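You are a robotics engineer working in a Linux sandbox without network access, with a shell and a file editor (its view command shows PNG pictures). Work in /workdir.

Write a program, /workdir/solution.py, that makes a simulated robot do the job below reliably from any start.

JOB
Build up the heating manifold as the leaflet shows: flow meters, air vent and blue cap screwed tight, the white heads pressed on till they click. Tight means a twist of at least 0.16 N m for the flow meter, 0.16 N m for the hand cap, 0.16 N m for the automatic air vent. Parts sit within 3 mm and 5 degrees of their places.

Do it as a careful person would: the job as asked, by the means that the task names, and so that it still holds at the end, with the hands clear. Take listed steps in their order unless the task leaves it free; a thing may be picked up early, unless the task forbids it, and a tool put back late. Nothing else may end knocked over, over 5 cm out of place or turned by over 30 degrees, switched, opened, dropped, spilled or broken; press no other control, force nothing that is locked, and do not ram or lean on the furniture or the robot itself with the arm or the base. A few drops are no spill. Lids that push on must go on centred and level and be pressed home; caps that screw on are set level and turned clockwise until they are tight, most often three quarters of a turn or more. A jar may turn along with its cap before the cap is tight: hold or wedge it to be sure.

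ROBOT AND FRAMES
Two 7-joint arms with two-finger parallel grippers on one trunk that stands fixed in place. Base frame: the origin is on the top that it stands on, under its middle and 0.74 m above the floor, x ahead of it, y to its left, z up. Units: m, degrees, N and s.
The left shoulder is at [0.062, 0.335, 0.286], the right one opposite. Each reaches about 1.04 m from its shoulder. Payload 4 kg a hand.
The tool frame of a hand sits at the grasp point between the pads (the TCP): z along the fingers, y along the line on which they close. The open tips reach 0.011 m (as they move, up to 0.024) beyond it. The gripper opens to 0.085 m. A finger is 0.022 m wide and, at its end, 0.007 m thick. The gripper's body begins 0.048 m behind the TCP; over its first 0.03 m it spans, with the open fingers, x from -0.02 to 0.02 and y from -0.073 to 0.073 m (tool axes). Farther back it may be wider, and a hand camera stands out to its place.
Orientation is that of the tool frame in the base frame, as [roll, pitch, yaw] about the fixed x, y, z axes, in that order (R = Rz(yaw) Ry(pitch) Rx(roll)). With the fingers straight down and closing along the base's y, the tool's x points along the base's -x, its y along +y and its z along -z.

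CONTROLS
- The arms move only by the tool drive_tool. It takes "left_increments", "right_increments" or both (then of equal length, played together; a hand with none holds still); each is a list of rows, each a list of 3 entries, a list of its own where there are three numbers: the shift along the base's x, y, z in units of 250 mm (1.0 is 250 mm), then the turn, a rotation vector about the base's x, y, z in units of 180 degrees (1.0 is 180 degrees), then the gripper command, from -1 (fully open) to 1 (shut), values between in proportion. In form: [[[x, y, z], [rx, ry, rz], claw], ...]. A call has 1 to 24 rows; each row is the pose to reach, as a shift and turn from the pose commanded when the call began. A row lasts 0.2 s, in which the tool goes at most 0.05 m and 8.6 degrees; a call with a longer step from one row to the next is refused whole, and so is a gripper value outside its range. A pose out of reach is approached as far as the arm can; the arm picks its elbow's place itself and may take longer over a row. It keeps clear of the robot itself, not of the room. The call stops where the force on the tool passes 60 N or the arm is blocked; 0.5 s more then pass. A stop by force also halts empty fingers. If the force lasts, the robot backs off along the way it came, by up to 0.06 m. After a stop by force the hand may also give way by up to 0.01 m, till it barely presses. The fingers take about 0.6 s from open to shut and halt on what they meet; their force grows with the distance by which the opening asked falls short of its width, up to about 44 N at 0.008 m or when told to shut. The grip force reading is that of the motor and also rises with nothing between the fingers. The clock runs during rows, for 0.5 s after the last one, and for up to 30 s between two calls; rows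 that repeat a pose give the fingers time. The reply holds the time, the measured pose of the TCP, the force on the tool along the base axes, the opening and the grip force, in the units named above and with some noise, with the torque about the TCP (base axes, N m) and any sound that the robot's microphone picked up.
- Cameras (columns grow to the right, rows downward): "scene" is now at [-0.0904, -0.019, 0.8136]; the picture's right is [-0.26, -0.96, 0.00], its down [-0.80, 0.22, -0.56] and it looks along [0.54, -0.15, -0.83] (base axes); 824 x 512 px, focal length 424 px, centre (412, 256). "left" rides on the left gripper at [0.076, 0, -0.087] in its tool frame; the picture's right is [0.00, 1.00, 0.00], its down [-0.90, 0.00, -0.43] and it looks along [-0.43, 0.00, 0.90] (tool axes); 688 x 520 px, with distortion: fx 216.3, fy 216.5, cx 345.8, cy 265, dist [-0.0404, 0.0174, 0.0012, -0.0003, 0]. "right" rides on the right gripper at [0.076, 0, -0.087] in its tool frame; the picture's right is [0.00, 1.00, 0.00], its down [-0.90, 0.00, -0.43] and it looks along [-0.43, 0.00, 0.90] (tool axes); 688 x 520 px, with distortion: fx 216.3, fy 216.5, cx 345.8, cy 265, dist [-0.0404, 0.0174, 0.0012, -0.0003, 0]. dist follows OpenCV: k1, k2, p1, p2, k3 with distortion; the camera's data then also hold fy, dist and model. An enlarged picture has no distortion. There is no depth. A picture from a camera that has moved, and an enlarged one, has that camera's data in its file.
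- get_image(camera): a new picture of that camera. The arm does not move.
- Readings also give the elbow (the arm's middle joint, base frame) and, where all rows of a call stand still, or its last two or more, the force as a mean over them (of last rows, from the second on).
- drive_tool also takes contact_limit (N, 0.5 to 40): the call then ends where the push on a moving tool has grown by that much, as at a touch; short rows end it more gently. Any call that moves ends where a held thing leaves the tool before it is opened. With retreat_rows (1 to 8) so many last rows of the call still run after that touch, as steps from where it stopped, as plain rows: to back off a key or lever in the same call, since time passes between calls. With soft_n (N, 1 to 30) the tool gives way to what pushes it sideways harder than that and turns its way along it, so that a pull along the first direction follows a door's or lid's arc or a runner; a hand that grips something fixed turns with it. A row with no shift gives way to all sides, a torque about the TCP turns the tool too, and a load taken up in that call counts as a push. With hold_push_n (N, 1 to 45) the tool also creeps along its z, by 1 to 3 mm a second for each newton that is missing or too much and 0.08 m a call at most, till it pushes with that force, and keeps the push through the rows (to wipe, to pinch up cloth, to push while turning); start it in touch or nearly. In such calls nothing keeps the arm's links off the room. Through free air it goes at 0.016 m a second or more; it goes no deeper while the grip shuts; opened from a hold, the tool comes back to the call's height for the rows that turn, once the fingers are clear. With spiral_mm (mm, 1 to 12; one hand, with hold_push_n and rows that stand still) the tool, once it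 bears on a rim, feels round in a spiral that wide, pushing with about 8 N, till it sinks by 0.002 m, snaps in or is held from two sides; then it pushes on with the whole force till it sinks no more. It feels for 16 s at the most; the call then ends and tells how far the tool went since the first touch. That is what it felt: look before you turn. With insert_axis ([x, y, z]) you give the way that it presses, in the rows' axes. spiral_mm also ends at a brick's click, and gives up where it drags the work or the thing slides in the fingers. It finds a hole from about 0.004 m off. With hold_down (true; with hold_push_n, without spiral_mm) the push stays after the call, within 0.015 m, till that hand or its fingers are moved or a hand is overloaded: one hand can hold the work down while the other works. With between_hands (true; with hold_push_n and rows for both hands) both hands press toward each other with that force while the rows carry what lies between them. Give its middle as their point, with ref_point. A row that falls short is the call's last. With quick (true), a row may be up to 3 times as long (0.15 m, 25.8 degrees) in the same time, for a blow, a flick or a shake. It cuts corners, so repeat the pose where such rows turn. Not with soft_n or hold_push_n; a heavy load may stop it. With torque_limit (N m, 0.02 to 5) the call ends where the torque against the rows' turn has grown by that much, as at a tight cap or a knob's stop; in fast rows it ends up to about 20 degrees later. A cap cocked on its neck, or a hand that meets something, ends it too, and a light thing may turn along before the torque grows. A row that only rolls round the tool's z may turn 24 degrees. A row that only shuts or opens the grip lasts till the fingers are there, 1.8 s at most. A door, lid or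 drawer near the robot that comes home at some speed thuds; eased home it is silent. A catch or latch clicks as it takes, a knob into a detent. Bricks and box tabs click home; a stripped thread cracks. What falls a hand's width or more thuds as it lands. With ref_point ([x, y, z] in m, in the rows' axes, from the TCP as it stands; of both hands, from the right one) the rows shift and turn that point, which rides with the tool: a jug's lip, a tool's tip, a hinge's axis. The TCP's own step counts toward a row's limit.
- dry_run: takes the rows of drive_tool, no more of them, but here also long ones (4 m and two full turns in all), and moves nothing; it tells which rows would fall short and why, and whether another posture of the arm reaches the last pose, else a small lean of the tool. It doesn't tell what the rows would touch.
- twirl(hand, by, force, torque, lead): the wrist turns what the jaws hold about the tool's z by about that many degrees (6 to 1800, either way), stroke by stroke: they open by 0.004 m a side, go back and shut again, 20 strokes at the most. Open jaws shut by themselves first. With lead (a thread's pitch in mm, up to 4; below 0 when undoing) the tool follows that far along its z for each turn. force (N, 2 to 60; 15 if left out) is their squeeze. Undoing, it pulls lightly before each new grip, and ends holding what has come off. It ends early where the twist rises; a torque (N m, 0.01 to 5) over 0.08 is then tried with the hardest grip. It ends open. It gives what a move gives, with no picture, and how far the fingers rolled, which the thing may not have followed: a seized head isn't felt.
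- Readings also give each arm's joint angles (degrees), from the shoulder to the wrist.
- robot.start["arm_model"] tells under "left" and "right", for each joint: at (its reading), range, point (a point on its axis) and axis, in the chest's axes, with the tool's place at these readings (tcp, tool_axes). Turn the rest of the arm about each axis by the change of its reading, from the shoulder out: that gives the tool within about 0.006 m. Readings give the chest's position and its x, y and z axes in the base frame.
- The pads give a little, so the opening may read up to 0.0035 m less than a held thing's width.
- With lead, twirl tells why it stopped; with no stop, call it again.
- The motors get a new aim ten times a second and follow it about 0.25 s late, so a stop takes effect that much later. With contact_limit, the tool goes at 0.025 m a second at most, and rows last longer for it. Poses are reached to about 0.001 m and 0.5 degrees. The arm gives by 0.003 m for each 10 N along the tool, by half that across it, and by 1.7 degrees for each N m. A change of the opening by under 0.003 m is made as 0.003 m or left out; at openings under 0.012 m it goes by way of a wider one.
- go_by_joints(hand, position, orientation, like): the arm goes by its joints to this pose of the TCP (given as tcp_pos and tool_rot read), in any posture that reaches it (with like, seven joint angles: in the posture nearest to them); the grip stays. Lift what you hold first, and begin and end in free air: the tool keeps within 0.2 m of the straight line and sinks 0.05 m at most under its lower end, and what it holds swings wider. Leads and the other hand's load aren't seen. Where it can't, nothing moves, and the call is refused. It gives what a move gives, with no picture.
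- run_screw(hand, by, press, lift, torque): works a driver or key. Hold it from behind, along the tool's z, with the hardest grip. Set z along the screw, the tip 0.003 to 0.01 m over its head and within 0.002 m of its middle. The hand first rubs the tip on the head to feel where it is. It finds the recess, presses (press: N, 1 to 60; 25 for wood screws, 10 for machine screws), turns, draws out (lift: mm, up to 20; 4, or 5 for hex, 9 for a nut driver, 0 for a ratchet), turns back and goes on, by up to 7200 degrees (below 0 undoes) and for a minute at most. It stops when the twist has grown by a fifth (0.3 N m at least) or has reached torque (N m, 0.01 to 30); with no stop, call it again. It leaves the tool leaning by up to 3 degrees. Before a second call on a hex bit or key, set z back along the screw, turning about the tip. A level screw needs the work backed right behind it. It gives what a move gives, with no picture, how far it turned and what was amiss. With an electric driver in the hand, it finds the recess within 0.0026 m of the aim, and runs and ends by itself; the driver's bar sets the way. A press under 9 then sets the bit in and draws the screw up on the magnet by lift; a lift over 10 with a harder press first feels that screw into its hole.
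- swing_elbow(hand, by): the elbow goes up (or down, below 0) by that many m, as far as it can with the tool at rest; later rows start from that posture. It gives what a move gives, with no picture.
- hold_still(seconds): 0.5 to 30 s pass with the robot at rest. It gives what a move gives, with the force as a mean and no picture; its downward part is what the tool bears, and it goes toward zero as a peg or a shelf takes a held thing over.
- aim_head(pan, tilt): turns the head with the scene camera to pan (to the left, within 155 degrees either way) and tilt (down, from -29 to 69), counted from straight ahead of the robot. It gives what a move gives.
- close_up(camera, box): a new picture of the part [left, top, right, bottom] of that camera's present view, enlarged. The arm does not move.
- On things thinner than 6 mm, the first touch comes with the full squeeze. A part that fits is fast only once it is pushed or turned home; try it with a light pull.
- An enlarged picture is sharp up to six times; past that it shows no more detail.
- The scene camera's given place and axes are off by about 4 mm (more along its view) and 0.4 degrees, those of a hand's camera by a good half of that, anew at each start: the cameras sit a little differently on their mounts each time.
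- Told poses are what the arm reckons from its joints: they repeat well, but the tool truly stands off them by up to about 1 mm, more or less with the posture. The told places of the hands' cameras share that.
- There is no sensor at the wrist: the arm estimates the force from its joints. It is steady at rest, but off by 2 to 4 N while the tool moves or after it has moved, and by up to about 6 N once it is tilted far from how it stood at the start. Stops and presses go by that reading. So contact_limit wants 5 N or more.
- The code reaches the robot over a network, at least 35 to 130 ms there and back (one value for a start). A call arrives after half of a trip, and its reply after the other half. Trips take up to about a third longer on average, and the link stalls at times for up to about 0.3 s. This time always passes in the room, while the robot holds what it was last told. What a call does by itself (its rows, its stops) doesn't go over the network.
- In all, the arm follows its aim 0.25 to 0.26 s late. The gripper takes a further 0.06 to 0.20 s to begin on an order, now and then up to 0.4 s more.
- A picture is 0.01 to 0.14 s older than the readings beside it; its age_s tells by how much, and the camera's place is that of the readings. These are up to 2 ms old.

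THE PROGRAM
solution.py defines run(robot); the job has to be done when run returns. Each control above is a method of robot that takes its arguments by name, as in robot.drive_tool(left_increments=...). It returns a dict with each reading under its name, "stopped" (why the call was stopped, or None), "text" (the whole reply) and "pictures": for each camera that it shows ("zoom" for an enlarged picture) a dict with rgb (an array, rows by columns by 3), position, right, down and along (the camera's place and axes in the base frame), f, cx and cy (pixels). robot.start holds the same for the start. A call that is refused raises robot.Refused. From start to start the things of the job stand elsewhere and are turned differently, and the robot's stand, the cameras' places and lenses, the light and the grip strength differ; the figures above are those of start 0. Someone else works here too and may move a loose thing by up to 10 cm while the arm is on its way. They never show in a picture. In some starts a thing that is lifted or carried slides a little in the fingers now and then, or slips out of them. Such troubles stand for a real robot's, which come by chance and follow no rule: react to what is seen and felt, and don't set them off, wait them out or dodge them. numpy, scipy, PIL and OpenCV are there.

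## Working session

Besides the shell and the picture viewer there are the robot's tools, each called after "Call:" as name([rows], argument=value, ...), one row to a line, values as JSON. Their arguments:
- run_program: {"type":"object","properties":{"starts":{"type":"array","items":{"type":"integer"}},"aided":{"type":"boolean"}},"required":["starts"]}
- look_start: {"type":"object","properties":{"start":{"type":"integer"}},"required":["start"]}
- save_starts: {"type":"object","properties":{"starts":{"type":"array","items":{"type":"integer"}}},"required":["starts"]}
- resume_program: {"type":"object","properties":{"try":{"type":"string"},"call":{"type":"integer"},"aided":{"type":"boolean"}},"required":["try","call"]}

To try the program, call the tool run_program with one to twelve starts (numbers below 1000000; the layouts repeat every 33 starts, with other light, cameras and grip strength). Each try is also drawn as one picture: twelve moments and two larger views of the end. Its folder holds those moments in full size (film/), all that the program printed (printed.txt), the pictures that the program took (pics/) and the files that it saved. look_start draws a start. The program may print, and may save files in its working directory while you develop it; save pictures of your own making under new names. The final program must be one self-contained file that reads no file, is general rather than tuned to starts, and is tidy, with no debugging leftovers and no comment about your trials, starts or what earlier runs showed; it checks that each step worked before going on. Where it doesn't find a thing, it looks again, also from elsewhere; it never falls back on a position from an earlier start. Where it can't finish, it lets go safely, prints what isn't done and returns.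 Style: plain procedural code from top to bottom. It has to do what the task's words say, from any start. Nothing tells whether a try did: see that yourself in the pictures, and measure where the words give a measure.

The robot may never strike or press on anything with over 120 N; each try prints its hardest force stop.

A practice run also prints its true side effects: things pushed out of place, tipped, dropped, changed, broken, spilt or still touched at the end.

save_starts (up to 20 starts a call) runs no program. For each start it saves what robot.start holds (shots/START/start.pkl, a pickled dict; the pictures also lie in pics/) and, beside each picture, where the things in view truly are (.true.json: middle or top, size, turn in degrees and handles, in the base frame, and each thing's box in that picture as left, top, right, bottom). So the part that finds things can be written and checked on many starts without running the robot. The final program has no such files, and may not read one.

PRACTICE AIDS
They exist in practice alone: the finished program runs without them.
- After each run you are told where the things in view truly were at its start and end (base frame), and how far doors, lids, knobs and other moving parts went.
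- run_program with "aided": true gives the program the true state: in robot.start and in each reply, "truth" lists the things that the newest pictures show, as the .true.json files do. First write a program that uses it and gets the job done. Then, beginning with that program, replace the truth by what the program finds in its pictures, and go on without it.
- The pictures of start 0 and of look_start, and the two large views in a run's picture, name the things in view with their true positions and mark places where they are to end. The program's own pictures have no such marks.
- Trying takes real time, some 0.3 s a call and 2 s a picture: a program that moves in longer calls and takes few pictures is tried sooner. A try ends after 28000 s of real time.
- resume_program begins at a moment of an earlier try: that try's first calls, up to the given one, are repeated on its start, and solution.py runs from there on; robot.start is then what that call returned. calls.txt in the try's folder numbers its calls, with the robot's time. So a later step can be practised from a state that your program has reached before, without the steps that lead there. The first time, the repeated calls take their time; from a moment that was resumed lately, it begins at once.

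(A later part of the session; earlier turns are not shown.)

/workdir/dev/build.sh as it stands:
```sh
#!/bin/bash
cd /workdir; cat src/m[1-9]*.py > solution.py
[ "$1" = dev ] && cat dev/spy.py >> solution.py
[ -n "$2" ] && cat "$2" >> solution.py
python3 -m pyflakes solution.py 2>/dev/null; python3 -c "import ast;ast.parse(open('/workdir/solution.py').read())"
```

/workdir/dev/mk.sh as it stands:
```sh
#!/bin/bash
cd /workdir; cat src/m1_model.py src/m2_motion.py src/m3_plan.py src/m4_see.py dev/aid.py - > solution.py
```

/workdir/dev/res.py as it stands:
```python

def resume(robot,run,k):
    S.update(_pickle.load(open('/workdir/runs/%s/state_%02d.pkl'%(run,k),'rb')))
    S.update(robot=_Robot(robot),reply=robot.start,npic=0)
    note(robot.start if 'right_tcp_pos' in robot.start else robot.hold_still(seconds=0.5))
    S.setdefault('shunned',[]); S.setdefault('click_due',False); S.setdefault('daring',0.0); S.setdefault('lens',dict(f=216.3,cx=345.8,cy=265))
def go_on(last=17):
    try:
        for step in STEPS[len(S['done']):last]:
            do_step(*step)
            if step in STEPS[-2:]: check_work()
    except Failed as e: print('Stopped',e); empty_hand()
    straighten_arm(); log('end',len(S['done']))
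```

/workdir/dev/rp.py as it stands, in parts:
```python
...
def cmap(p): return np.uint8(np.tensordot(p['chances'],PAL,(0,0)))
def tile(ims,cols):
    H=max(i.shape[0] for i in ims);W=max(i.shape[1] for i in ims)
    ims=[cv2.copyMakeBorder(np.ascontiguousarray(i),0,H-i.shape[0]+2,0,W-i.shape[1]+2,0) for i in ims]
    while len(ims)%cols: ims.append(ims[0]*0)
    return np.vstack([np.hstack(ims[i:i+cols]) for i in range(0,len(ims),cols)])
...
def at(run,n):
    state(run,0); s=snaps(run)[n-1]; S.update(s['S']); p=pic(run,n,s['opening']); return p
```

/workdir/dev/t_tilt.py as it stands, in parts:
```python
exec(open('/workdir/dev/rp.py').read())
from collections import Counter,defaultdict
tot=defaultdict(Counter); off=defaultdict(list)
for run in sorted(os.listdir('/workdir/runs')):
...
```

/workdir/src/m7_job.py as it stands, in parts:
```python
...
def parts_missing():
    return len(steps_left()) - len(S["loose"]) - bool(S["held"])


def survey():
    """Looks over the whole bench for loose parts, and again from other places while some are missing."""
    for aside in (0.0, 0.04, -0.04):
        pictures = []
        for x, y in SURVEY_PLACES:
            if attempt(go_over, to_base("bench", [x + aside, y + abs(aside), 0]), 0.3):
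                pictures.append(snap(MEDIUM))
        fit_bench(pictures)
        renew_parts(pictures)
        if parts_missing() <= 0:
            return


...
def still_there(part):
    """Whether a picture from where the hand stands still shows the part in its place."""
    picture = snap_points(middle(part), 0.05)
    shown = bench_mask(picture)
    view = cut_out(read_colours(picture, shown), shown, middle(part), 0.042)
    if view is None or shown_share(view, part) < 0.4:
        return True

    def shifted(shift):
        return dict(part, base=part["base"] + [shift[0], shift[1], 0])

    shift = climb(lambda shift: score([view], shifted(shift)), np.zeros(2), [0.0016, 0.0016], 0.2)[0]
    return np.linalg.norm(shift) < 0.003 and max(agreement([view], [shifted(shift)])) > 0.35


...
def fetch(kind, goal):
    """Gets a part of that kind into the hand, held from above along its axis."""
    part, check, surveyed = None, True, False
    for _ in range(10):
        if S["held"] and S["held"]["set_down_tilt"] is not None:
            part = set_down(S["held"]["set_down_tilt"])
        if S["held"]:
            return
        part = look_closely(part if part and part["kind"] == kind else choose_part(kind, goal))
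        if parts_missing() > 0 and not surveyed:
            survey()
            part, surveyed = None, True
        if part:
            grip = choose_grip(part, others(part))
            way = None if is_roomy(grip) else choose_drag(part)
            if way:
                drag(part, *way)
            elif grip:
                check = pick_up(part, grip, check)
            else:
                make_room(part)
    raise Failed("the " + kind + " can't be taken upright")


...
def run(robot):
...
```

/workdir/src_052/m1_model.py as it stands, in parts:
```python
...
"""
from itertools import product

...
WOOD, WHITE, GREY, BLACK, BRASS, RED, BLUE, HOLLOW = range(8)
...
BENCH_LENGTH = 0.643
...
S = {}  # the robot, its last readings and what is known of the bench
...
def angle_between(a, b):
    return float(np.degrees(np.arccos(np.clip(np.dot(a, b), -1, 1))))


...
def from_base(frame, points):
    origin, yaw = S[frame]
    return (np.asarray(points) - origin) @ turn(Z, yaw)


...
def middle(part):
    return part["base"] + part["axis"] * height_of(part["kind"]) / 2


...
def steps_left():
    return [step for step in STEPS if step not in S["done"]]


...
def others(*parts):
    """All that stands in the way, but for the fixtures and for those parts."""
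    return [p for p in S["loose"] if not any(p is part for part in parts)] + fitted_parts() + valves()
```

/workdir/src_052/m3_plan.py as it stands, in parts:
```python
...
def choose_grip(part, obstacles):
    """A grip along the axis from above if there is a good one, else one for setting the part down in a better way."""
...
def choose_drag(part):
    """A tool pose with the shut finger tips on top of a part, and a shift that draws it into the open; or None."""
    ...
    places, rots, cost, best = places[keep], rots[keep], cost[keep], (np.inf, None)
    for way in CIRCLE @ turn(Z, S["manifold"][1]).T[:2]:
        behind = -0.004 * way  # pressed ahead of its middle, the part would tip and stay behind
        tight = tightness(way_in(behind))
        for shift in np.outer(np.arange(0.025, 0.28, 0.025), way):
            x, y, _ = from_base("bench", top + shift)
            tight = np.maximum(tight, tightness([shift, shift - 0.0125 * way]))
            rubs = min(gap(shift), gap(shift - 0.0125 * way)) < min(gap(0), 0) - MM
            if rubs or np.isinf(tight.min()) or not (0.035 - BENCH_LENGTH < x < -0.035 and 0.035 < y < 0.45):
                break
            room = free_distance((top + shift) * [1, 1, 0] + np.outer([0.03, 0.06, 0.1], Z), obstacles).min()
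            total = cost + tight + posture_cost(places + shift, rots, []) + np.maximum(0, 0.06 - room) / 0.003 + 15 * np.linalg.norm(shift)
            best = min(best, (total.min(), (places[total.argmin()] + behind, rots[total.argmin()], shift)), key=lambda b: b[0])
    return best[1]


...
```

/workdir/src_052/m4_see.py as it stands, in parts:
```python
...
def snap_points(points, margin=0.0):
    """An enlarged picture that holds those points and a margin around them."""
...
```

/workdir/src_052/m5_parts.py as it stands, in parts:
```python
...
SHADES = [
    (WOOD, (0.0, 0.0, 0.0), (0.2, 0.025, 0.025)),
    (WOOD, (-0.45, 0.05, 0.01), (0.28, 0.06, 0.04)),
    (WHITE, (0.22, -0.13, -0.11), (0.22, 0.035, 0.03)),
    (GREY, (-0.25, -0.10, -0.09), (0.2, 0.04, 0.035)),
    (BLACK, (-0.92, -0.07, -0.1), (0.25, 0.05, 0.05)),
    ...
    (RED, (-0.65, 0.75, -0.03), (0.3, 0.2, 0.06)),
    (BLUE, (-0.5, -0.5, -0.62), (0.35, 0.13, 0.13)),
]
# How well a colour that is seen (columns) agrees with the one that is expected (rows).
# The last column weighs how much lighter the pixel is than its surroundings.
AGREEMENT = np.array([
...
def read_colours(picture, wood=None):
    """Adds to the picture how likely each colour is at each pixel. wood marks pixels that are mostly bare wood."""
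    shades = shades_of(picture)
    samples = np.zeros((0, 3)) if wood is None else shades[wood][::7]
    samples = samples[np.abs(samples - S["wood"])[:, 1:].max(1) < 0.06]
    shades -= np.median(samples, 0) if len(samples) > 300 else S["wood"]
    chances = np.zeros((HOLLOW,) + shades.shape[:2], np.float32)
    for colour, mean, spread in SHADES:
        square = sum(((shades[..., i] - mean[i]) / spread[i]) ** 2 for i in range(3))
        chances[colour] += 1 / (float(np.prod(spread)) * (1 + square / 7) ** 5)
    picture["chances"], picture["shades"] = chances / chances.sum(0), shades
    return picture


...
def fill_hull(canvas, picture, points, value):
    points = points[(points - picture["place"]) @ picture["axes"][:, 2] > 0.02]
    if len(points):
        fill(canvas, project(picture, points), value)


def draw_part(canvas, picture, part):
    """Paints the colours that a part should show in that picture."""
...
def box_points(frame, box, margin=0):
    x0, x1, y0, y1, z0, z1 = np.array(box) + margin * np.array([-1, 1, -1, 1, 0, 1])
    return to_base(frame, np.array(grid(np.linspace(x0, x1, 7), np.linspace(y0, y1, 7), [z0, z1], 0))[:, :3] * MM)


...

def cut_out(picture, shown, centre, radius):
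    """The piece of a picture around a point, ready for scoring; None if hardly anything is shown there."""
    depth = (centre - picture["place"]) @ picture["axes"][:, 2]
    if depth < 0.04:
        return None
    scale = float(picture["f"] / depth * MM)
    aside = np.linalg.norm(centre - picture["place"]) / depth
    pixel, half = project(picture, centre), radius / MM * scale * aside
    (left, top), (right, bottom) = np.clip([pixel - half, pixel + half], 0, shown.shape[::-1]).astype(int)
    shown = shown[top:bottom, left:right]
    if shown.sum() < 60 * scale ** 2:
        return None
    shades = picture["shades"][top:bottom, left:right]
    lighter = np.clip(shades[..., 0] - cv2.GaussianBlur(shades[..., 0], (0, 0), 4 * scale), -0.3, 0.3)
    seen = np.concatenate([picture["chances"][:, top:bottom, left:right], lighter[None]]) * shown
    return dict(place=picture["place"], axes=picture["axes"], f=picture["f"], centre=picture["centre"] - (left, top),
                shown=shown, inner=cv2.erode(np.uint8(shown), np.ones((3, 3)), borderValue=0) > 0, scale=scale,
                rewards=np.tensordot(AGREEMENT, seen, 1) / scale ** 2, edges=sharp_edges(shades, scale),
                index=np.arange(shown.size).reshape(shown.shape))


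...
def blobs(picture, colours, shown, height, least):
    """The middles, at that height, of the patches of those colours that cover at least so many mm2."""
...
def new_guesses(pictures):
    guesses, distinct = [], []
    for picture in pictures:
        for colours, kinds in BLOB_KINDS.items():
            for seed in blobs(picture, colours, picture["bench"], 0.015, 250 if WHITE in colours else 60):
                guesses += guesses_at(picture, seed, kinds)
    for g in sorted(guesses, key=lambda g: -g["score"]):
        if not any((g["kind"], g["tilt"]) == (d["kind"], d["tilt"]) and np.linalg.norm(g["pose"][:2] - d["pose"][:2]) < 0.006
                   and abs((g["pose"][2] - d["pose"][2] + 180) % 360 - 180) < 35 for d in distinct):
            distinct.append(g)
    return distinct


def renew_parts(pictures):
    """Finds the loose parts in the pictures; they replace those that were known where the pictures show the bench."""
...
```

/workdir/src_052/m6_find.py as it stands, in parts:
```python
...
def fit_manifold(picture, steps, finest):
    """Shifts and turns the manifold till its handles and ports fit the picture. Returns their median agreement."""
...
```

```bash
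cd /workdir; cat src/m2_motion.py
```

```text
# ---------------------------------------------------------------- moving

HOME = np.array([0.50, -0.30, 0.30])


def note(reply, aim=None):
    """Keeps the readings and the pose last commanded, from which the next rows count.

    That pose is the aim of the move, drawn toward the measured pose; it is the measured one where they are far apart.
    """
    S["reply"] = reply
    if "snap" in reply["text"]:
        S["click_due"] = False
    place, rot = S["aim"] = tool_pose()
    if aim and reached(*aim, within=0.0015, turned=1.0):
        swing = Rotation.from_matrix(rot @ aim[1].T).as_rotvec()
        S["aim"] = aim[0] + 0.25 * (place - aim[0]), Rotation.from_rotvec(0.25 * swing).as_matrix() @ aim[1]
    return reply


def tool_pose(hand="right"):
    reply = S["reply"]
    return np.array(reply[hand + "_tcp_pos"]), Rotation.from_euler("xyz", reply[hand + "_tool_rot"], degrees=True).as_matrix()


def opening():
    return S["reply"]["right_opening"]


def claw_for(width):
    return float(np.clip(1 - width / 0.04265, -1, 1))


def reached(goal, goal_rot, within=0.004, turned=3.0):
    place, rot = tool_pose()
    return np.linalg.norm(place - goal) < within and Rotation.from_matrix(rot @ goal_rot.T).magnitude() < np.radians(turned)


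def rows_for(start, places, rots, claw):
    return [[((p - start[0]) / 0.25).tolist(), (Rotation.from_matrix(r @ start[1].T).as_rotvec() / np.pi).tolist(), claw]
            for p, r in zip(places, rots)]


def line(start, goal, goal_rot, step):
    """Tool places and tool axes along a straight line."""
    swing = Rotation.from_matrix(goal_rot @ start[1].T).as_rotvec()
    count = int(max(np.linalg.norm(goal - start[0]) / step, np.degrees(np.linalg.norm(swing)) / 7)) + 1
    share = np.arange(1, count + 1)[:, None] / count
    return start[0] + share * (goal - start[0]), Rotation.from_rotvec(share * swing).as_matrix() @ start[1]


def drive(places, rots, **options):
    """Plays tool poses as rows; True if no call was stopped or fell short."""
    for first in range(0, len(places), 24):
        some = places[first:first + 24], rots[first:first + 24]
        reply = S["robot"].drive_tool(right_increments=rows_for(S["aim"], *some, claw_for(S["width"])), **options)
        if note(reply, (some[0][-1], some[1][-1]))["stopped"] or "out of reach" in reply["text"]:
            return False
    return True


def straight(goal, goal_rot=None, step=0.04, **options):
    """Moves the tool along a straight line; True if it was not stopped."""
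    return drive(*line(S["aim"], goal, S["aim"][1] if goal_rot is None else goal_rot, step), **options)


def settle(goal, goal_rot, **options):
    """Moves the tool straight to a pose, and makes up for what is lost where it has been pressing on something."""
    for _ in range(3):
        if not straight(goal, goal_rot, **options) or reached(goal, goal_rot, within=0.002):
            break
    return reached(goal, goal_rot, within=0.003)


def withdraw(shift):
    settle(tool_pose()[0] + shift, S["aim"][1], step=0.02)


def stand(rows=2, **options):
    """Rows that keep the pose last commanded; True if they were not stopped."""
    return drive([S["aim"][0]] * rows, [S["aim"][1]] * rows, **options)


def set_opening(width):
    S["width"] = width
    stand()


def joint_path(corners):
    """Joint angles along straight lines between those postures, close enough to be played as rows."""
    path = [corners[0]]
    for a, b in zip(corners, corners[1:]):
        places, rots = forward(np.linspace(a, b, 21))[:2]
        shift = np.linalg.norm(np.diff(places, axis=0), axis=1).max() * 20
        swing = np.degrees(Rotation.from_matrix(rots[1:] @ rots[:-1].transpose(0, 2, 1)).magnitude().max()) * 20
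        path += list(np.linspace(a, b, int(max(shift / 0.04, swing / 7)) + 2)[1:])


def moving_spheres():
    """The gripper, at the opening that it has and at the one asked, and what it holds."""
    spheres = [hand_spheres(opening())]
    if S["held"]:
        spheres.append(np.pad(part_points(S["held"]), ((0, 0), (0, 1))))
    elif abs(S["width"] - opening()) > 0.004:
        spheres.append(hand_spheres(S["width"]))
    return np.vstack(spheres)


def way_out(place, rot, direction):
    """Joint angles at a tool pose and at growing distances from it in that direction, as far as the arm can go."""
    joints, room = inverse(place + np.outer([0, 0.03, 0.06, 0.1, 0.15, 0.2], direction), [rot] * 6)
    if room[0] < -20:
        joints[0] = S["reply"]["right_joint angles"]
    return list(joints[:1 + np.cumprod(room[1:] > 0).sum()])


def plan_way(goal, goal_rot):
    """The lowest free way to a tool pose: up, across and down, else out and in along the tool. Returns joint angles."""
    if inverse(goal, goal_rot)[1][0] < 0:
        raise Failed("a pose is out of reach")
    place, rot = tool_pose()
    spheres, obstacles = moving_spheres(), others()
    at_ends = clearance([place, goal], [rot, goal_rot], spheres, obstacles) - 0.002
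    home = list(inverse(HOME, downward(0))[0])
    legs = [(way_out(place, rot, out), way_out(goal, goal_rot, back)) for out, back in ((Z, Z), (-rot[:, 2], -goal_rot[:, 2]))]
    for (most, widening), (ups, downs), via in product(((0.015, 0.2), (0.015, 0), (0.001, 0)), legs, ([], home)):
        for i, j in sorted(product(range(len(ups)), range(len(downs))), key=sum):
            path = joint_path(ups[:i + 1] + via + downs[j::-1])
            fine = np.vstack([path, (path[1:] + path[:-1]) / 2])
            places, rots = forward(fine)[:2]
            away = np.linalg.norm(places[:, None, :2] - [place[:2], goal[:2]], axis=2)
            wanted = np.minimum(most, np.min(at_ends + widening * away, 1))
            if (clearance(places, rots, spheres, obstacles) >= wanted).all() and forearm_clearance(fine).min() > 0:
                return path
    raise Failed("no free way")


def travel(goal, goal_rot):
    """Takes the tool to a pose through free air. The pose stays on the list of the shunned if it doesn't get there."""
    S["shunned"].append((goal, goal_rot))
    for _ in range(3):
        path = plan_way(goal, goal_rot)
        places, rots = forward(path[min(1, len(path) - 1):])[:2]
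        places[-1], rots[-1] = goal, goal_rot
        free = drive(places, rots)
        check_hold()
        if free and reached(goal, goal_rot):
            S["shunned"].pop()
            return
        pressing = np.linalg.norm(S["reply"]["right_ft_force"]) > 10
        straighten_arm()
        if pressing:
            raise Failed("something is in the way")
    raise Failed("the arm does not get there")


def straighten_arm():
    """Lifts the tool and brings the arm into its elbow-up posture over the middle of the bench."""
    place, _ = tool_pose()
    straight(np.array([place[0], place[1], max(place[2], HOME[2])]))
    joints, angles = inverse(HOME, downward(0))[0][0], Rotation.from_matrix(downward(0)).as_euler("xyz", degrees=True)
    for _ in range(2):
        try:
            note(S["robot"].go_by_joints(hand="right", position=HOME.tolist(), orientation=angles.tolist(), like=joints.tolist()))
            return
        except S["robot"].Refused:
            straight(HOME, downward(0))


def park_left_arm():
    rot = tool_pose("left")[1]
    for goal in ([tool_pose("left")[0][0] - 0.03, tool_pose("left")[0][1], 0.46], [0.33, 0.45, 0.46]):
        start = tool_pose("left")
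        note(S["robot"].drive_tool(left_increments=rows_for(start, *line(start, np.array(goal), rot, 0.04), -1.0)))


def check_hold():
    """Fails, and the hand counts as empty, if the fingers have closed past the part that they held."""
    held = S["held"]
    if held and (opening() < held["width"] - 0.005 or "left the tool" in (S["reply"]["stopped"] or "")):
        S["held"] = None
        raise Failed("the " + held["kind"] + " slipped out")
```

```bash
cd /workdir; cp -r src src_055; python3 - <<'E'
import re
def sub(f,a,b):
    s=open(f).read(); assert s.count(a)==1,(f,a,s.count(a)); open(f,'w').write(s.replace(a,b))
m1,m3,m5,m7='src/m1_model.py','src/m3_plan.py','src/m5_parts.py','src/m7_job.py'
m4='src/m4_see.py'
import subprocess
print(subprocess.run('grep -n "read_colours\|bench_mask" src/*.py',shell=True,capture_output=True,text=True).stdout)
E
tail -5 src/m4_see.py; head -12 src/m5_parts.py
```

```text
src/m5_parts.py:41:def read_colours(picture, wood=None):
src/m5_parts.py:124:def bench_mask(picture):
src/m5_parts.py:334:        picture["bench"] = bench_mask(picture)
src/m5_parts.py:335:        read_colours(picture, picture["bench"])
src/m6_find.py:90:    read_colours(picture, shown)
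src/m7_job.py:55:            learn_wood(picture, bench_mask(picture))
src/m7_job.py:68:            if fit_manifold(read_colours(picture, bench_mask(picture)), [0.002, 0.002, 1.0], 0.06) > 0.35:
src/m7_job.py:110:    shown = bench_mask(picture)
src/m7_job.py:111:    view = cut_out(read_colours(picture, shown), shown, middle(part), 0.042)
src/m7_job.py:127:        picture = read_colours(snap_points(before, 0.045))
src/m7_job.py:137:    agrees = fit_manifold(read_colours(picture, bench_mask(picture)), [0.002, 0.002, 0], 0.2)
src/m7_job.py:500:    fit_manifold(read_colours(picture, bench_mask(picture)), [0.002, 0.002, 0], 0.2)

    return picture["place"] + rays * (height - picture["place"][2]) / np.minimum(rays[..., 2:], -1e-3)


def sample(image, pixels):
    return map_coordinates(image, [pixels[..., 1], pixels[..., 0]], order=1, mode="nearest")


# ---------------------------------------------------------------- colours

# Lightness, redness and yellowness (differences of log RGB) relative to the bench's wood, and their spreads.
SHADES = [
    (WOOD, (0.0, 0.0, 0.0), (0.2, 0.025, 0.025)),
    (WOOD, (-0.45, 0.05, 0.01), (0.28, 0.06, 0.04)),
    (WHITE, (0.22, -0.13, -0.11), (0.22, 0.035, 0.03)),
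    (GREY, (-0.25, -0.10, -0.09), (0.2, 0.04, 0.035)),
    (BLACK, (-0.92, -0.07, -0.1), (0.25, 0.05, 0.05)),
    (BRASS, (-0.4, 0.11, 0.48), (0.35, 0.09, 0.11)),<stdin>:7: SyntaxWarning: invalid escape sequence '\|'
```

```bash
cd /workdir; cat > dev/ed.py <<'E'
def sub(f,a,b):
    f='/workdir/src/'+[n for n in __import__('os').listdir('/workdir/src') if n.startswith(f)][0]
    s=open(f).read(); assert s.count(a)==1,(f,a,s.count(a)); open(f,'w').write(s.replace(a,b))
E
python3 - <<'E'
exec(open('/workdir/dev/ed.py').read())
sub('m5','''    (BLUE, (-0.5, -0.5, -0.62), (0.35, 0.13, 0.13)),
]
''','''    (BLUE, (-0.5, -0.5, -0.62), (0.35, 0.13, 0.13)),
]
WALL_SHADE = (WOOD, (-0.1, -0.21, -0.17), (0.4, 0.025, 0.02))  # it counts as bare bench
''')
sub('m5','''def read_colours(picture, wood=None):
    """Adds to the picture how likely each colour is at each pixel. wood marks pixels that are mostly bare wood."""
''','''def read_colours(picture, wood=None, wall=False):
    """Adds to the picture how likely each colour is at each pixel. wood and wall mark pixels that mostly show those."""
''')
sub('m5','''    for colour, mean, spread in SHADES:
        square = sum(((shades[..., i] - mean[i]) / spread[i]) ** 2 for i in range(3))
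        chances[colour] += 1 / (float(np.prod(spread)) * (1 + square / 7) ** 5)
''','''    for (colour, mean, spread), where in [(shade, True) for shade in SHADES] + [(WALL_SHADE, wall)]:
        square = sum(((shades[..., i] - mean[i]) / spread[i]) ** 2 for i in range(3))
        chances[colour] += where / (float(np.prod(spread)) * (1 + square / 7) ** 5)
''')
sub('m5','''def bench_mask(picture):
    """Marks the pixels that show the open bench, where loose parts can be told from the rest."""
    canvas = np.zeros(picture["rgb"].shape[:2], np.uint8)
''','''def wall_mask(picture):
    """Marks the pixels that show the foot of the wall, where a rolling part may come to rest."""
    canvas = np.zeros(picture["rgb"].shape[:2], np.uint8)
    fill_hull(canvas, picture, np.vstack([box_points("bench", (x, x, 0, 480, z, z)) for x, z in ((-3, 0), (20, 45))]), 1)
    return canvas > 0


def bench_mask(picture):
    """Marks the pixels that show the open bench or the wall's foot, where loose parts can be told from the rest."""
    canvas = np.uint8(wall_mask(picture))
''')
sub('m5','''def cut_out(picture''','''def read_bench(picture):
    picture["bench"], picture["wall"] = bench_mask(picture), wall_mask(picture)
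    return read_colours(picture, picture["bench"], picture["wall"])


def cut_out(picture''')
sub('m5','''        picture["bench"] = bench_mask(picture)
        read_colours(picture, picture["bench"])
''','''        read_bench(picture)
''')
sub('m5','''blobs(picture, colours, picture["bench"], 0.015''','''blobs(picture, colours, picture["bench"] & ~picture["wall"], 0.015''')
sub('m7','''fit_manifold(read_colours(picture, bench_mask(picture)), [0.002, 0.002, 1.0], 0.06)''','''fit_manifold(read_bench(picture), [0.002, 0.002, 1.0], 0.06)''')
sub('m7','''    picture = snap_points(middle(part), 0.05)
    shown = bench_mask(picture)
    view = cut_out(read_colours(picture, shown), shown, middle(part), 0.042)
''','''    picture = read_bench(snap_points(middle(part), 0.05))
    view = cut_out(picture, picture["bench"], middle(part), 0.042)
''')
sub('m7','''agrees = fit_manifold(read_colours(picture, bench_mask(picture)), ''','''agrees = fit_manifold(read_bench(picture), ''')
sub('m7','''    fit_manifold(read_colours(picture, bench_mask(picture)), [0.002, 0.002, 0], 0.2)
    shown''','''    fit_manifold(read_bench(picture), [0.002, 0.002, 0], 0.2)
    shown''')
sub('m7','''    return len(steps_left()) - len(S["loose"]) - bool(S["held"])
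''','''    """Whether fewer parts of some kind are known than are still wanted."""
    return bool(Counter(step[0] for step in steps_left()) - Counter(part["kind"] for part in S["loose"] + [S["held"]] if part))
''')
sub('m7','if parts_missing() <= 0:','if not parts_missing():')
sub('m7','if parts_missing() > 0 and','if parts_missing() and')
sub('m1','from itertools import product','from collections import Counter\nfrom itertools import product')
sub('m3','''            if rubs or np.isinf(tight.min()) or not (0.035 - BENCH_LENGTH < x < -0.035 and 0.035 < y < 0.45):
                break
''','''            if rubs or np.isinf(tight.min()) or not (-BENCH_LENGTH < x < 0 and 0 < y < 0.48):
                break
            if not (0.035 - BENCH_LENGTH < x < -0.035 and 0.035 < y < 0.45):
                continue
''')
E
cat > /tmp/w.py <<'E'
exec(open('/workdir/dev/rp.py').read())
run='055_start134'
def d(p): return '%s@%s t%.0f h%.0f m%.2f s%.0f'%(p['kind'].split()[-1],(from_base('bench',middle(p))*1e3).round()[:2],angle_between(p['axis'],Z),np.degrees(np.arctan2(p['axis'][1],p['axis'][0])),p.get('match',0),p.get('score',0))
ims=[]
for ns in [range(80,88),range(106,114),range(124,132),[105]]:
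    ps=[at(run,n) for n in ns]; S['loose']=[]
    t=time.time(); renew_parts(ps); print(time.time()-t,parts_missing(),'; '.join(d(p) for p in S['loose']))
    p=ps[min(3,len(ps)-1)]
    im=p['rgb'][...,::-1].copy()
    for q in S['loose']:
        c=np.zeros(im.shape[:2],np.uint8); draw_part(c,p,q); cv2.drawContours(im,cv2.findContours(c,0,1)[0],-1,(0,255,0),1)
    ims+=[cv2.resize(im,None,fx=.6,fy=.6),cv2.resize(cmap(p)*p['bench'][...,None],None,fx=.6,fy=.6)]
cv2.imwrite('/tmp/m.png',tile(ims[:2]+ims[-2:],2))
v=[p for p in S['loose'] if p['kind']=='air vent'][0]
g=choose_grip(v,others(v)); print({k:x for k,x in (g or {}).items() if k!='rot'}, g and angle_between(g['rot'][:,2],-Z)); print(choose_drag(v))
E
python3 /tmp/w.py
```

```text
15.585271835327148 False cap@[-65.  59.] t0 h0 m0.87 s2093; insert@[-461.   92.] t0 h0 m0.82 s809; head@[-149.  167.] t90 h179 m0.81 s8533; head@[-299.  129.] t90 h10 m0.80 s5757; insert@[-211.  115.] t0 h0 m0.78 s1450; insert@[-36. 229.] t0 h0 m0.76 s1388; vent@[ -2. 365.] t90 h-71 m0.76 s4957; thermometer@[-34. 144.] t0 h0 m0.69 s4043
16.00908637046814 False cap@[-66.  59.] t0 h0 m0.87 s2136; insert@[-461.   92.] t0 h0 m0.81 s818; head@[-150.  167.] t90 h178 m0.80 s9048; head@[-299.  129.] t90 h9 m0.78 s7443; insert@[-36. 229.] t0 h0 m0.77 s844; insert@[-211.  114.] t0 h0 m0.73 s1857; vent@[ -3. 365.] t90 h-71 m0.73 s3220; thermometer@[-34. 144.] t0 h0 m0.69 s4114
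12.900248050689697 False head@[-149.  167.] t90 h179 m0.82 s10690; insert@[-211.  115.] t0 h0 m0.81 s1249; head@[-299.  129.] t90 h10 m0.80 s10481; insert@[-461.   91.] t0 h0 m0.79 s1324; cap@[-65.  59.] t0 h0 m0.78 s2394; insert@[-36. 229.] t0 h0 m0.77 s1274; vent@[ -2. 365.] t90 h-72 m0.73 s3300; thermometer@[-34. 144.] t0 h0 m0.72 s2395
0.9132654666900635 True insert@[-36. 229.] t0 h0 m0.78 s470; vent@[ -2. 363.] t90 h-71 m0.73 s2342
{'place': array([ 0.79, -0.13,  0.03]), 'width': 0.06, 'gap': 0.004, 'cost': np.float64(20.222698771260934), 'margin': np.float64(0.001042884826660157), 'set_down_tilt': 90} 29.999999999999993
(array([ 0.79, -0.13,  0.05]), array([[ 0.5 , -0.73,  0.46],
       [-0.87, -0.42,  0.26],
       [ 0.  , -0.53, -0.85]]), array([-0.04, -0.06,  0.  ]))
```

View /tmp/m.png

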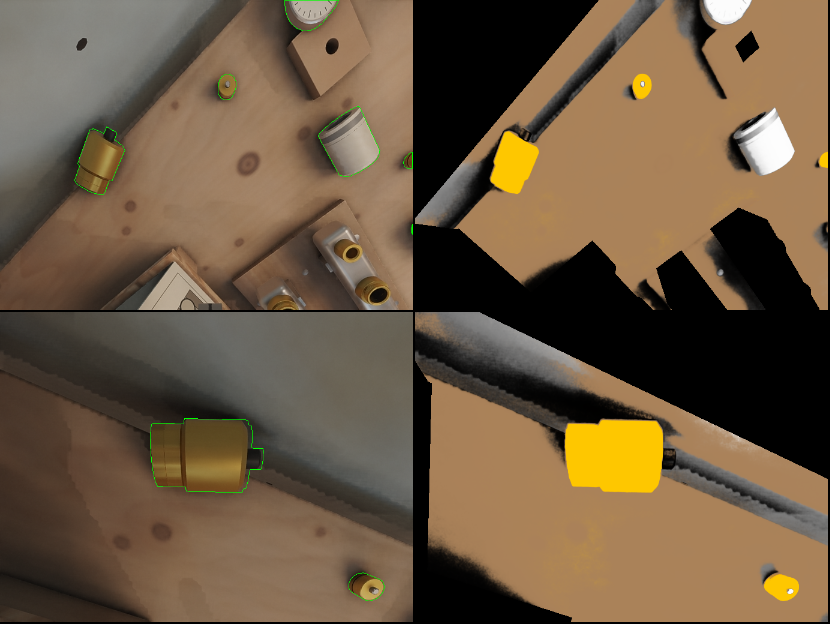

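```bash
cd /workdir; sed -n 380,392p runs/055_start134/calls.txt | cut -c1-160; cat > /tmp/x.py <<'E'
exec(open('/workdir/dev/res.py').read())
def run(robot):
    resume(robot,'055_start134',9)
    S['width']=0.0
    go_on(10)
E
dev/build.sh dev /tmp/x.py
```

```text
380 990.1 s drive_tool
381 992.0 s drive_tool
382 993.1 s drive_tool
383 994.3 s drive_tool
384 996.2 s drive_tool
385 996.2 s close_up
386 998.9 s drive_tool
387 999.0 s close_up
388 1001.2 s drive_tool
389 1001.3 s close_up
390 1002.9 s drive_tool
391 1003.0 s close_up
392 1004.8 s drive_tool
```

Call:
resume_program(try="055_start134", call=383, aided=true)

```text
start 134: the program ran to its end; ended at 1350 s after 115 calls; force stops 0; side effects: none; picture: runs/056_start134/film.png
truly, at the start (base frame, m): heating manifold middle [0.474, -0.22, 0.053], turned 0.0 degrees; seat bush middle [0.68, -0.431, 0.009], turned 160.0 degrees; lock ring middle [0.331, -0.448, 0.006], turned -144.0 degrees; valve insert middle [0.588, -0.374, 0.011], turned -68.0 degrees; seat bush middle [0.384, -0.34, 0.009], turned 99.0 degrees; lock ring middle [0.25, -0.439, 0.006], turned -4.0 degrees; valve insert middle [0.338, -0.397, 0.011], turned -97.0 degrees; seat bush middle [0.516, -0.417, 0.009], turned -116.0 degrees; lock ring middle [0.228, -0.284, 0.006], turned -33.0 degrees; valve insert middle [0.763, -0.26, 0.011], turned -31.0 degrees; dial thermometer middle [0.766, -0.345, 0.016], turned 108.0 degrees; flow meter middle [0.24, -0.336, 0.013], turned 175.0 degrees; flow meter middle [0.434, -0.424, 0.013], turned -124.0 degrees; flow meter middle [0.28, -0.199, 0.013], turned 44.0 degrees; actuator head middle [0.501, -0.36, 0.019], turned -170.0 degrees; actuator head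 middle [0.65, -0.322, 0.019], turned -1.0 degrees
truly, at the end (base frame, m): heating manifold middle [0.474, -0.219, 0.053], turned 0.0 degrees; seat bush middle [0.468, -0.179, 0.098], turned 165.0 degrees; lock ring middle [0.41, -0.179, 0.123], turned -145.0 degrees; valve insert middle [0.588, -0.374, 0.011], turned -68.0 degrees; seat bush middle [0.526, -0.178, 0.098], turned 107.0 degrees; lock ring middle [0.468, -0.179, 0.123], turned -21.0 degrees; valve insert middle [0.338, -0.397, 0.011], turned -97.0 degrees; seat bush middle [0.41, -0.179, 0.098], turned -110.0 degrees; lock ring middle [0.526, -0.178, 0.123], turned -29.0 degrees; valve insert middle [0.763, -0.26, 0.011], turned -31.0 degrees; dial thermometer middle [0.766, -0.345, 0.016], turned 108.0 degrees; flow meter middle [0.526, -0.179, 0.126], turned -49.0 degrees; flow meter middle [0.41, -0.179, 0.126], turned -62.0 degrees; flow meter middle [0.468, -0.179, 0.126], turned -73.0 degrees; actuator head middle [0.501, -0.36, 0.019], turned -170.0 degrees; actuator head middle [0.65, -0.322, 0.019], turned -1.0 degrees
air vent on red port 4: the air vent slipped out
```

```bash
cd /workdir; grep -v ' #[0-9]* drive contact' runs/056_start134/log.txt | cut -c1-250 | head -70
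```

```text
 994.3 == ('air vent', 'red', 4) call 0
 996.2 port red 4 origin [ 467.  -218.1    0. ] truth-est [ 1.  -0.9  0. ]
1001.2 look vent@[-154.  282.] t90 -> None pic 2
1019.6 survey 9 of 8 pic 10 head@[-149.  167.] t90; insert@[-36. 229.] t0; vent@[ -3. 365.] t90; insert@[-461.   92.] t0; cap@[-65.  59.] t0; thermometer@[-33. 145.] t0; head@[-299.  129.] t90; insert@[-211.  115.] t0; bush@[-412.  340.] t0
1041.5 look vent@[ -3. 365.] t90 -> vent@[ -2. 363.] t90 m0.73 - pic 11
1041.5   plan lean 24 shift [-43.3 -25.    0. ]
1041.5 drag vent@[ -2. 363.] t90
1063.1    #26 drive hold_pu=6 insert_=[0, 0, -1] [ 794.1 -132.2   58.3] F [-1.7, 1.8, 5.1] w 0.0  
1064.3    #27 drive hold_pu=6 insert_=[0, 0, -1] [ 749.9 -157.6   38.5] F [1.2, 3.0, 0.2] w 0.0  
1076.6 look vent@[-45. 337.] t90 -> None pic 12
1078.9 look vent@[ -7. 361.] t90 -> vent@[ -6. 360.] t90 m0.71 - pic 13
1078.9 grip then 90 w 60 cost 15.7 margin 3.1 gap 7 lean 30 call 33
1095.0 picked True w 0.0588
1113.3 set vent@[-143.   75.] t90
1114.6 look vent@[-143.   75.] t90 -> vent@[-133.   72.] t90 m0.73 - pic 15
1114.6 grip then 0 w 34 cost 5.2 margin 11.8 gap 7 lean 40 call 46
1126.0 picked True w 0.0316
1126.0    #52 drive  [ 666.  -404.2   58.8] F [2.7, 1.4, 0.8] w 0.0 stopped in row 5 (right hand): the held thing left the tool; the commanded pose is now the 
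1127.5 FAILED the air vent slipped out call 52 pic 16
1132.3 port red 4 origin [ 467.2 -218.5    0. ] truth-est [ 0.8 -0.5  0. ]
1151.0 survey 9 of 8 pic 25 cap@[-65.  59.] t0; insert@[-461.   92.] t0; head@[-149.  167.] t90; head@[-299.  129.] t90; insert@[-211.  115.] t0; insert@[-36. 229.] t0; vent@[-147.   69.] t90; thermometer@[-33. 144.] t0; bush@[-412.  340.] t0
1171.4 look vent@[-147.   69.] t90 -> vent@[-147.   68.] t90 m0.73 - pic 26
1171.4 grip then 0 w 34 cost 5.4 margin 10.1 gap 7 lean 40 call 74
1186.4 picked True w 0.0333
1202.4 set vent@[-158.   60.] t0
1207.7 look vent@[-158.   60.] t0 -> vent@[-159.   61.] t0 m0.81 - pic 28
1207.7 grip then None w 34 cost 0.2 margin 35.8 gap 7 lean 0 call 88
1217.0 picked True w 0.0333
1220.4 over port True in hand - pic 30
1223.2    #97 drive hold_pu=10 [ 583.3 -178.8  154. ] F [-2.8, 1.0, 10.6] w 0.0333  
1224.4    #98 drive hold_pu=10 [ 583.5 -178.6  153.2] F [-2.5, 0.3, 7.9] w 0.0333  
1233.0 fast True F [-1.0, 0.6, -1.0] base-port [ 0.3 -0.2 -2.4]
1235.0    #106 twirl by=1800 force=15 torque=0.35 lead=1.5 [ 584.2 -179.1  150.1] F [0.2, 2.0, 1.9] w 0.0504  ['fingers rolled: 760.0', 'strokes: 5']
1295.7    #107 twirl by=1800 force=15 torque=0.35 lead=1.5 [ 583.2 -179.5  150.1] F [1.0, 1.7, 1.0] w 0.0496 the twist at the wrist rose to the torque asked for ['fingers rolled: 143.0', 'strokes: 3']
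1322.5    #108 twirl by=1800 force=15 torque=0.35 lead=1.5 [ 583.1 -179.4  150. ] F [0.4, 2.6, 1.7] w 0.0504 the twist at the wrist rose to the torque asked for ['fingers rolled: 2.0', 'strokes: 2']
1342.0 felt ('air vent', 'red', 4) [-0.7 -0.7]
1342.0 straighten [32.6, 38.1, 30.6, 74.6, -19.3, 72.2, -127.0]
1343.2    #115 go_by  [ 500.4 -299.9  300.5] F [1.6, 2.0, 0.2] w 0.0  
1350.2 end 10
```

```bash
cd /workdir; for r in runs/0[345]*; do [ -f $r/log.txt ] && grep -v ' #[0-9]' $r/log.txt | grep -B1 -A1 ' drag ' | cut -c1-110 | tr '\n' '|' | sed 's/--|/\n/g' | sed "s/^/$(basename $r) /" | sed 's/  */ /g' | awk 'NF>3'; done | grep -v 'drag [a-z]*@\[[^]]*\] t0' | cut -c1-230 | head -40
```

```text
033_start14 142.2 look meter@[-412. 39.] t101 -> meter@[-412. 38.] t101 q0.94 s0.67 truth-est [-0.2 0.1 -0. ] tilt 1| 142.2 drag meter@[-412. 38.] t101| 142.2 plan lean 8 shift [-21.7 12.5 0. ]|
033_start14 164.1 look head@[-175. 79.] t90 -> head@[-175. 78.] t90 q0.97 s0.74 truth-est [-0.4 -0.1 0. ] tilt 90/90| 164.1 drag head@[-175. 78.] t90| 164.1 plan lean 0 shift [ 17.7 -17.7 0. ]|
033_start17 153.5 look meter@[-276. 124.] t101 -> meter@[-276. 125.] t101 q0.91 s0.70 truth-est [-0.7 -1.6 -0. ] tilt 1| 153.5 drag meter@[-276. 125.] t101| 153.5 plan lean 0 shift [-25. 0. 0.]|
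033_start17 175.4 look head@[-105. 328.] t90 -> head@[-105. 328.] t90 q0.99 s0.78 truth-est [-0.1 -1.4 0. ] tilt 90/90| 175.4 drag head@[-105. 328.] t90| 175.4 plan lean 8 shift [ -0. -50. 0.]|
044_start16 1542.8 look head@[-321. 272.] t90 -> head@[-321. 272.] t90 m0.82 truth-est [0.1 0.8 1. ] tilt 90/90 pic 13|1542.8 drag head@[-321. 272.] t90|1542.8 plan None|
044_start16 1585.9 look head@[-321. 272.] t90 -> head@[-321. 272.] t90 m0.65 truth-est [0.1 1.1 1. ] tilt 90/90 pic 23|1585.9 drag head@[-321. 272.] t90|1585.9 plan None|
044_start16 1627.8 look head@[-321. 272.] t90 -> head@[-321. 272.] t90 m0.86 truth-est [-0. 1.2 1. ] tilt 90/90 pic 3|1627.8 drag head@[-321. 272.] t90|1627.8 plan None|
044_start16 1684.2 look head@[-321. 272.] t90 -> head@[-321. 272.] t90 m0.65 truth-est [-0. 1.1 1. ] tilt 90/90 pic 4|1684.2 drag head@[-321. 272.] t90|1684.2 plan None|
044_start16 1726.8 look head@[-321. 272.] t90 -> head@[-321. 272.] t90 m0.84 truth-est [0. 0.9 1. ] tilt 90/90 pic 53|1726.8 drag head@[-321. 272.] t90|1726.8 plan None|
044_start16 1765.2 look head@[-321. 272.] t90 -> head@[-321. 272.] t90 m0.85 truth-est [-0.3 1.1 1. ] tilt 90/90 pic 6|1765.2 drag head@[-321. 272.] t90|1765.2 plan None|
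044_start16 1810.0 look head@[-321. 272.] t90 -> head@[-321. 272.] t90 m0.68 truth-est [-0.1 0.7 1. ] tilt 90/90 pic 7|1810.0 drag head@[-321. 272.] t90|1810.0 plan None|
044_start16 1853.9 look head@[-321. 272.] t90 -> head@[-321. 272.] t90 m0.84 truth-est [0.3 1.1 1. ] tilt 90/90 pic 83|1853.9 drag head@[-321. 272.] t90|1853.9 plan None|
044_start16 1894.2 look head@[-321. 272.] t90 -> head@[-321. 272.] t90 m0.84 truth-est [-0.2 1. 1. ] tilt 90/90 pic 9|1894.2 drag head@[-321. 272.] t90|1894.2 plan None|
044_start16 1905.2 look head@[-321. 272.] t90 -> head@[-321. 272.] t90 m0.85 truth-est [-0.1 0.5 1. ] tilt 90/90 pic 9|1905.2 drag head@[-321. 272.] t90|1905.2 plan None|
044_start16 1943.1 look head@[-321. 272.] t90 -> head@[-321. 273.] t90 m0.82 truth-est [-0.1 0.6 1. ] tilt 90/90 pic 1|1943.1 drag head@[-321. 273.] t90|1943.1 plan None|
044_start16 1986.0 look head@[-321. 272.] t90 -> head@[-321. 272.] t90 m0.65 truth-est [-0.2 1. 1. ] tilt 90/90 pic 1|1986.0 drag head@[-321. 272.] t90|1986.0 plan None|
044_start16 2030.7 look head@[-321. 272.] t90 -> head@[-321. 272.] t90 m0.85 truth-est [-0.2 0.9 1. ] tilt 90/90 pic 1|2030.7 drag head@[-321. 272.] t90|2030.7 plan None|
044_start16 2090.6 look head@[-321. 272.] t90 -> head@[-321. 272.] t90 m0.64 truth-est [-0. 1.1 1. ] tilt 90/90 pic 1|2090.6 drag head@[-321. 272.] t90|2090.6 plan None|
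044_start16 2132.8 look head@[-321. 272.] t90 -> head@[-321. 272.] t90 m0.86 truth-est [0.1 1.1 1. ] tilt 90/90 pic 145|2132.8 drag head@[-321. 272.] t90|2132.8 plan None|
044_start16 2169.6 look head@[-321. 272.] t90 -> head@[-321. 272.] t90 m0.80 truth-est [0.3 0.8 1. ] tilt 90/90 pic 155|2169.6 drag head@[-321. 272.] t90|2169.6 plan None|
044_start16 2208.5 look head@[-321. 272.] t90 -> head@[-321. 272.] t90 m0.68 truth-est [-0. 1. 1.] tilt 90/90 pic 165|2208.5 drag head@[-321. 272.] t90|2208.5 plan None|
044_start16 2252.5 look head@[-321. 272.] t90 -> head@[-321. 272.] t90 m0.77 truth-est [-0.1 0.9 1. ] tilt 90/90 pic 1|2252.5 drag head@[-321. 272.] t90|2252.5 plan None|
044_start16 2295.9 look head@[-321. 272.] t90 -> head@[-321. 272.] t90 m0.85 truth-est [-0. 1. 1.] tilt 90/90 pic 185|2295.9 drag head@[-321. 272.] t90|2295.9 plan None|
045_start16 1544.6 look head@[-321. 272.] t90 -> head@[-321. 272.] t90 m0.81 truth-est [0. 1. 1.] tilt 90/90 pic 13|1544.6 drag head@[-321. 272.] t90|1544.6 plan lean 8 shift [-175. 0.5 0. ]|
045_start16 1605.2 look head@[-337. 268.] t90 -> head@[-338. 265.] t90 m0.52 truth-est [0.6 3.8 1. ] tilt 91/90 pic 23|1605.2 drag head@[-338. 265.] t90|1605.2 plan lean 8 shift [-175. 0.5 0. ]|
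045_start16 1671.3 look head@[-352. 268.] t90 -> head@[-352. 268.] t90 m0.71 truth-est [0. 0.6 1. ] tilt 91/90 pic 34|1671.3 drag head@[-352. 268.] t90|1671.3 plan lean 8 shift [-175. 0.5 0. ]|
045_start16 1736.4 look head@[-359. 269.] t90 -> head@[-359. 269.] t90 m0.74 truth-est [0.9 0.8 1. ] tilt 90/90 pic 44|1736.4 drag head@[-359. 269.] t90|1736.4 plan lean 8 shift [-150. 0.4 0. ]|
046_start16 1503.8 look head@[-321. 273.] t90 -> head@[-321. 272.] t90 m0.86 truth-est [-0.1 1.2 1. ] tilt 90/90 pic 2|1503.8 drag head@[-321. 272.] t90|1503.8 plan lean 8 shift [-175. 0.5 0. ]|
056_start134 1041.5 plan lean 24 shift [-43.3 -25. 0. ]|1041.5 drag vent@[ -2. 363.] t90|1076.6 look vent@[-45. 337.] t90 -> None pic 12|
```

```bash
cd /workdir; cat > /tmp/w.py <<'E'
exec(open('/workdir/dev/rp.py').read())
run='056_start134'
def d(p): return '%s@%s t%.0f h%.0f m%.2f s%.0f'%(p['kind'].split()[-1],(from_base('bench',middle(p))*1e3).round()[:2],angle_between(p['axis'],Z),np.degrees(np.arctan2(p['axis'][1],p['axis'][0])),p.get('match',0),p.get('score',0))
import shutil; shutil.copy('runs/055_start134/state_00.pkl','runs/056_start134/state_00.pkl')
ps=[at(run,n) for n in range(3,11)]
renew_parts(ps); print('; '.join(d(p) for p in S['loose']))
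b=[p for p in S['loose'] if p['kind']=='seat bush'][0]
ims=[]
for p in ps[:3]:
    im=p['rgb'][...,::-1].copy()
    c=np.zeros(im.shape[:2],np.uint8); draw_part(c,p,b); cv2.drawContours(im,cv2.findContours(c,0,1)[0],-1,(0,255,0),1)
    ims+=[cv2.resize(im,None,fx=.6,fy=.6)]
cv2.imwrite('/tmp/m.png',tile(ims,3))
E
python3 /tmp/w.py
```

```text
head@[-150.  167.] t90 h178 m0.80 s10077; insert@[-36. 230.] t0 h0 m0.79 s849; vent@[ -3. 366.] t90 h-72 m0.77 s2918; insert@[-462.   92.] t0 h0 m0.77 s1815; cap@[-66.  60.] t0 h0 m0.77 s3059; head@[-299.  129.] t90 h9 m0.74 s13729; thermometer@[-33. 145.] t0 h0 m0.74 s3782; insert@[-212.  115.] t0 h0 m0.73 s1732; bush@[-413.  340.] t0 h0 m0.62 s22
```

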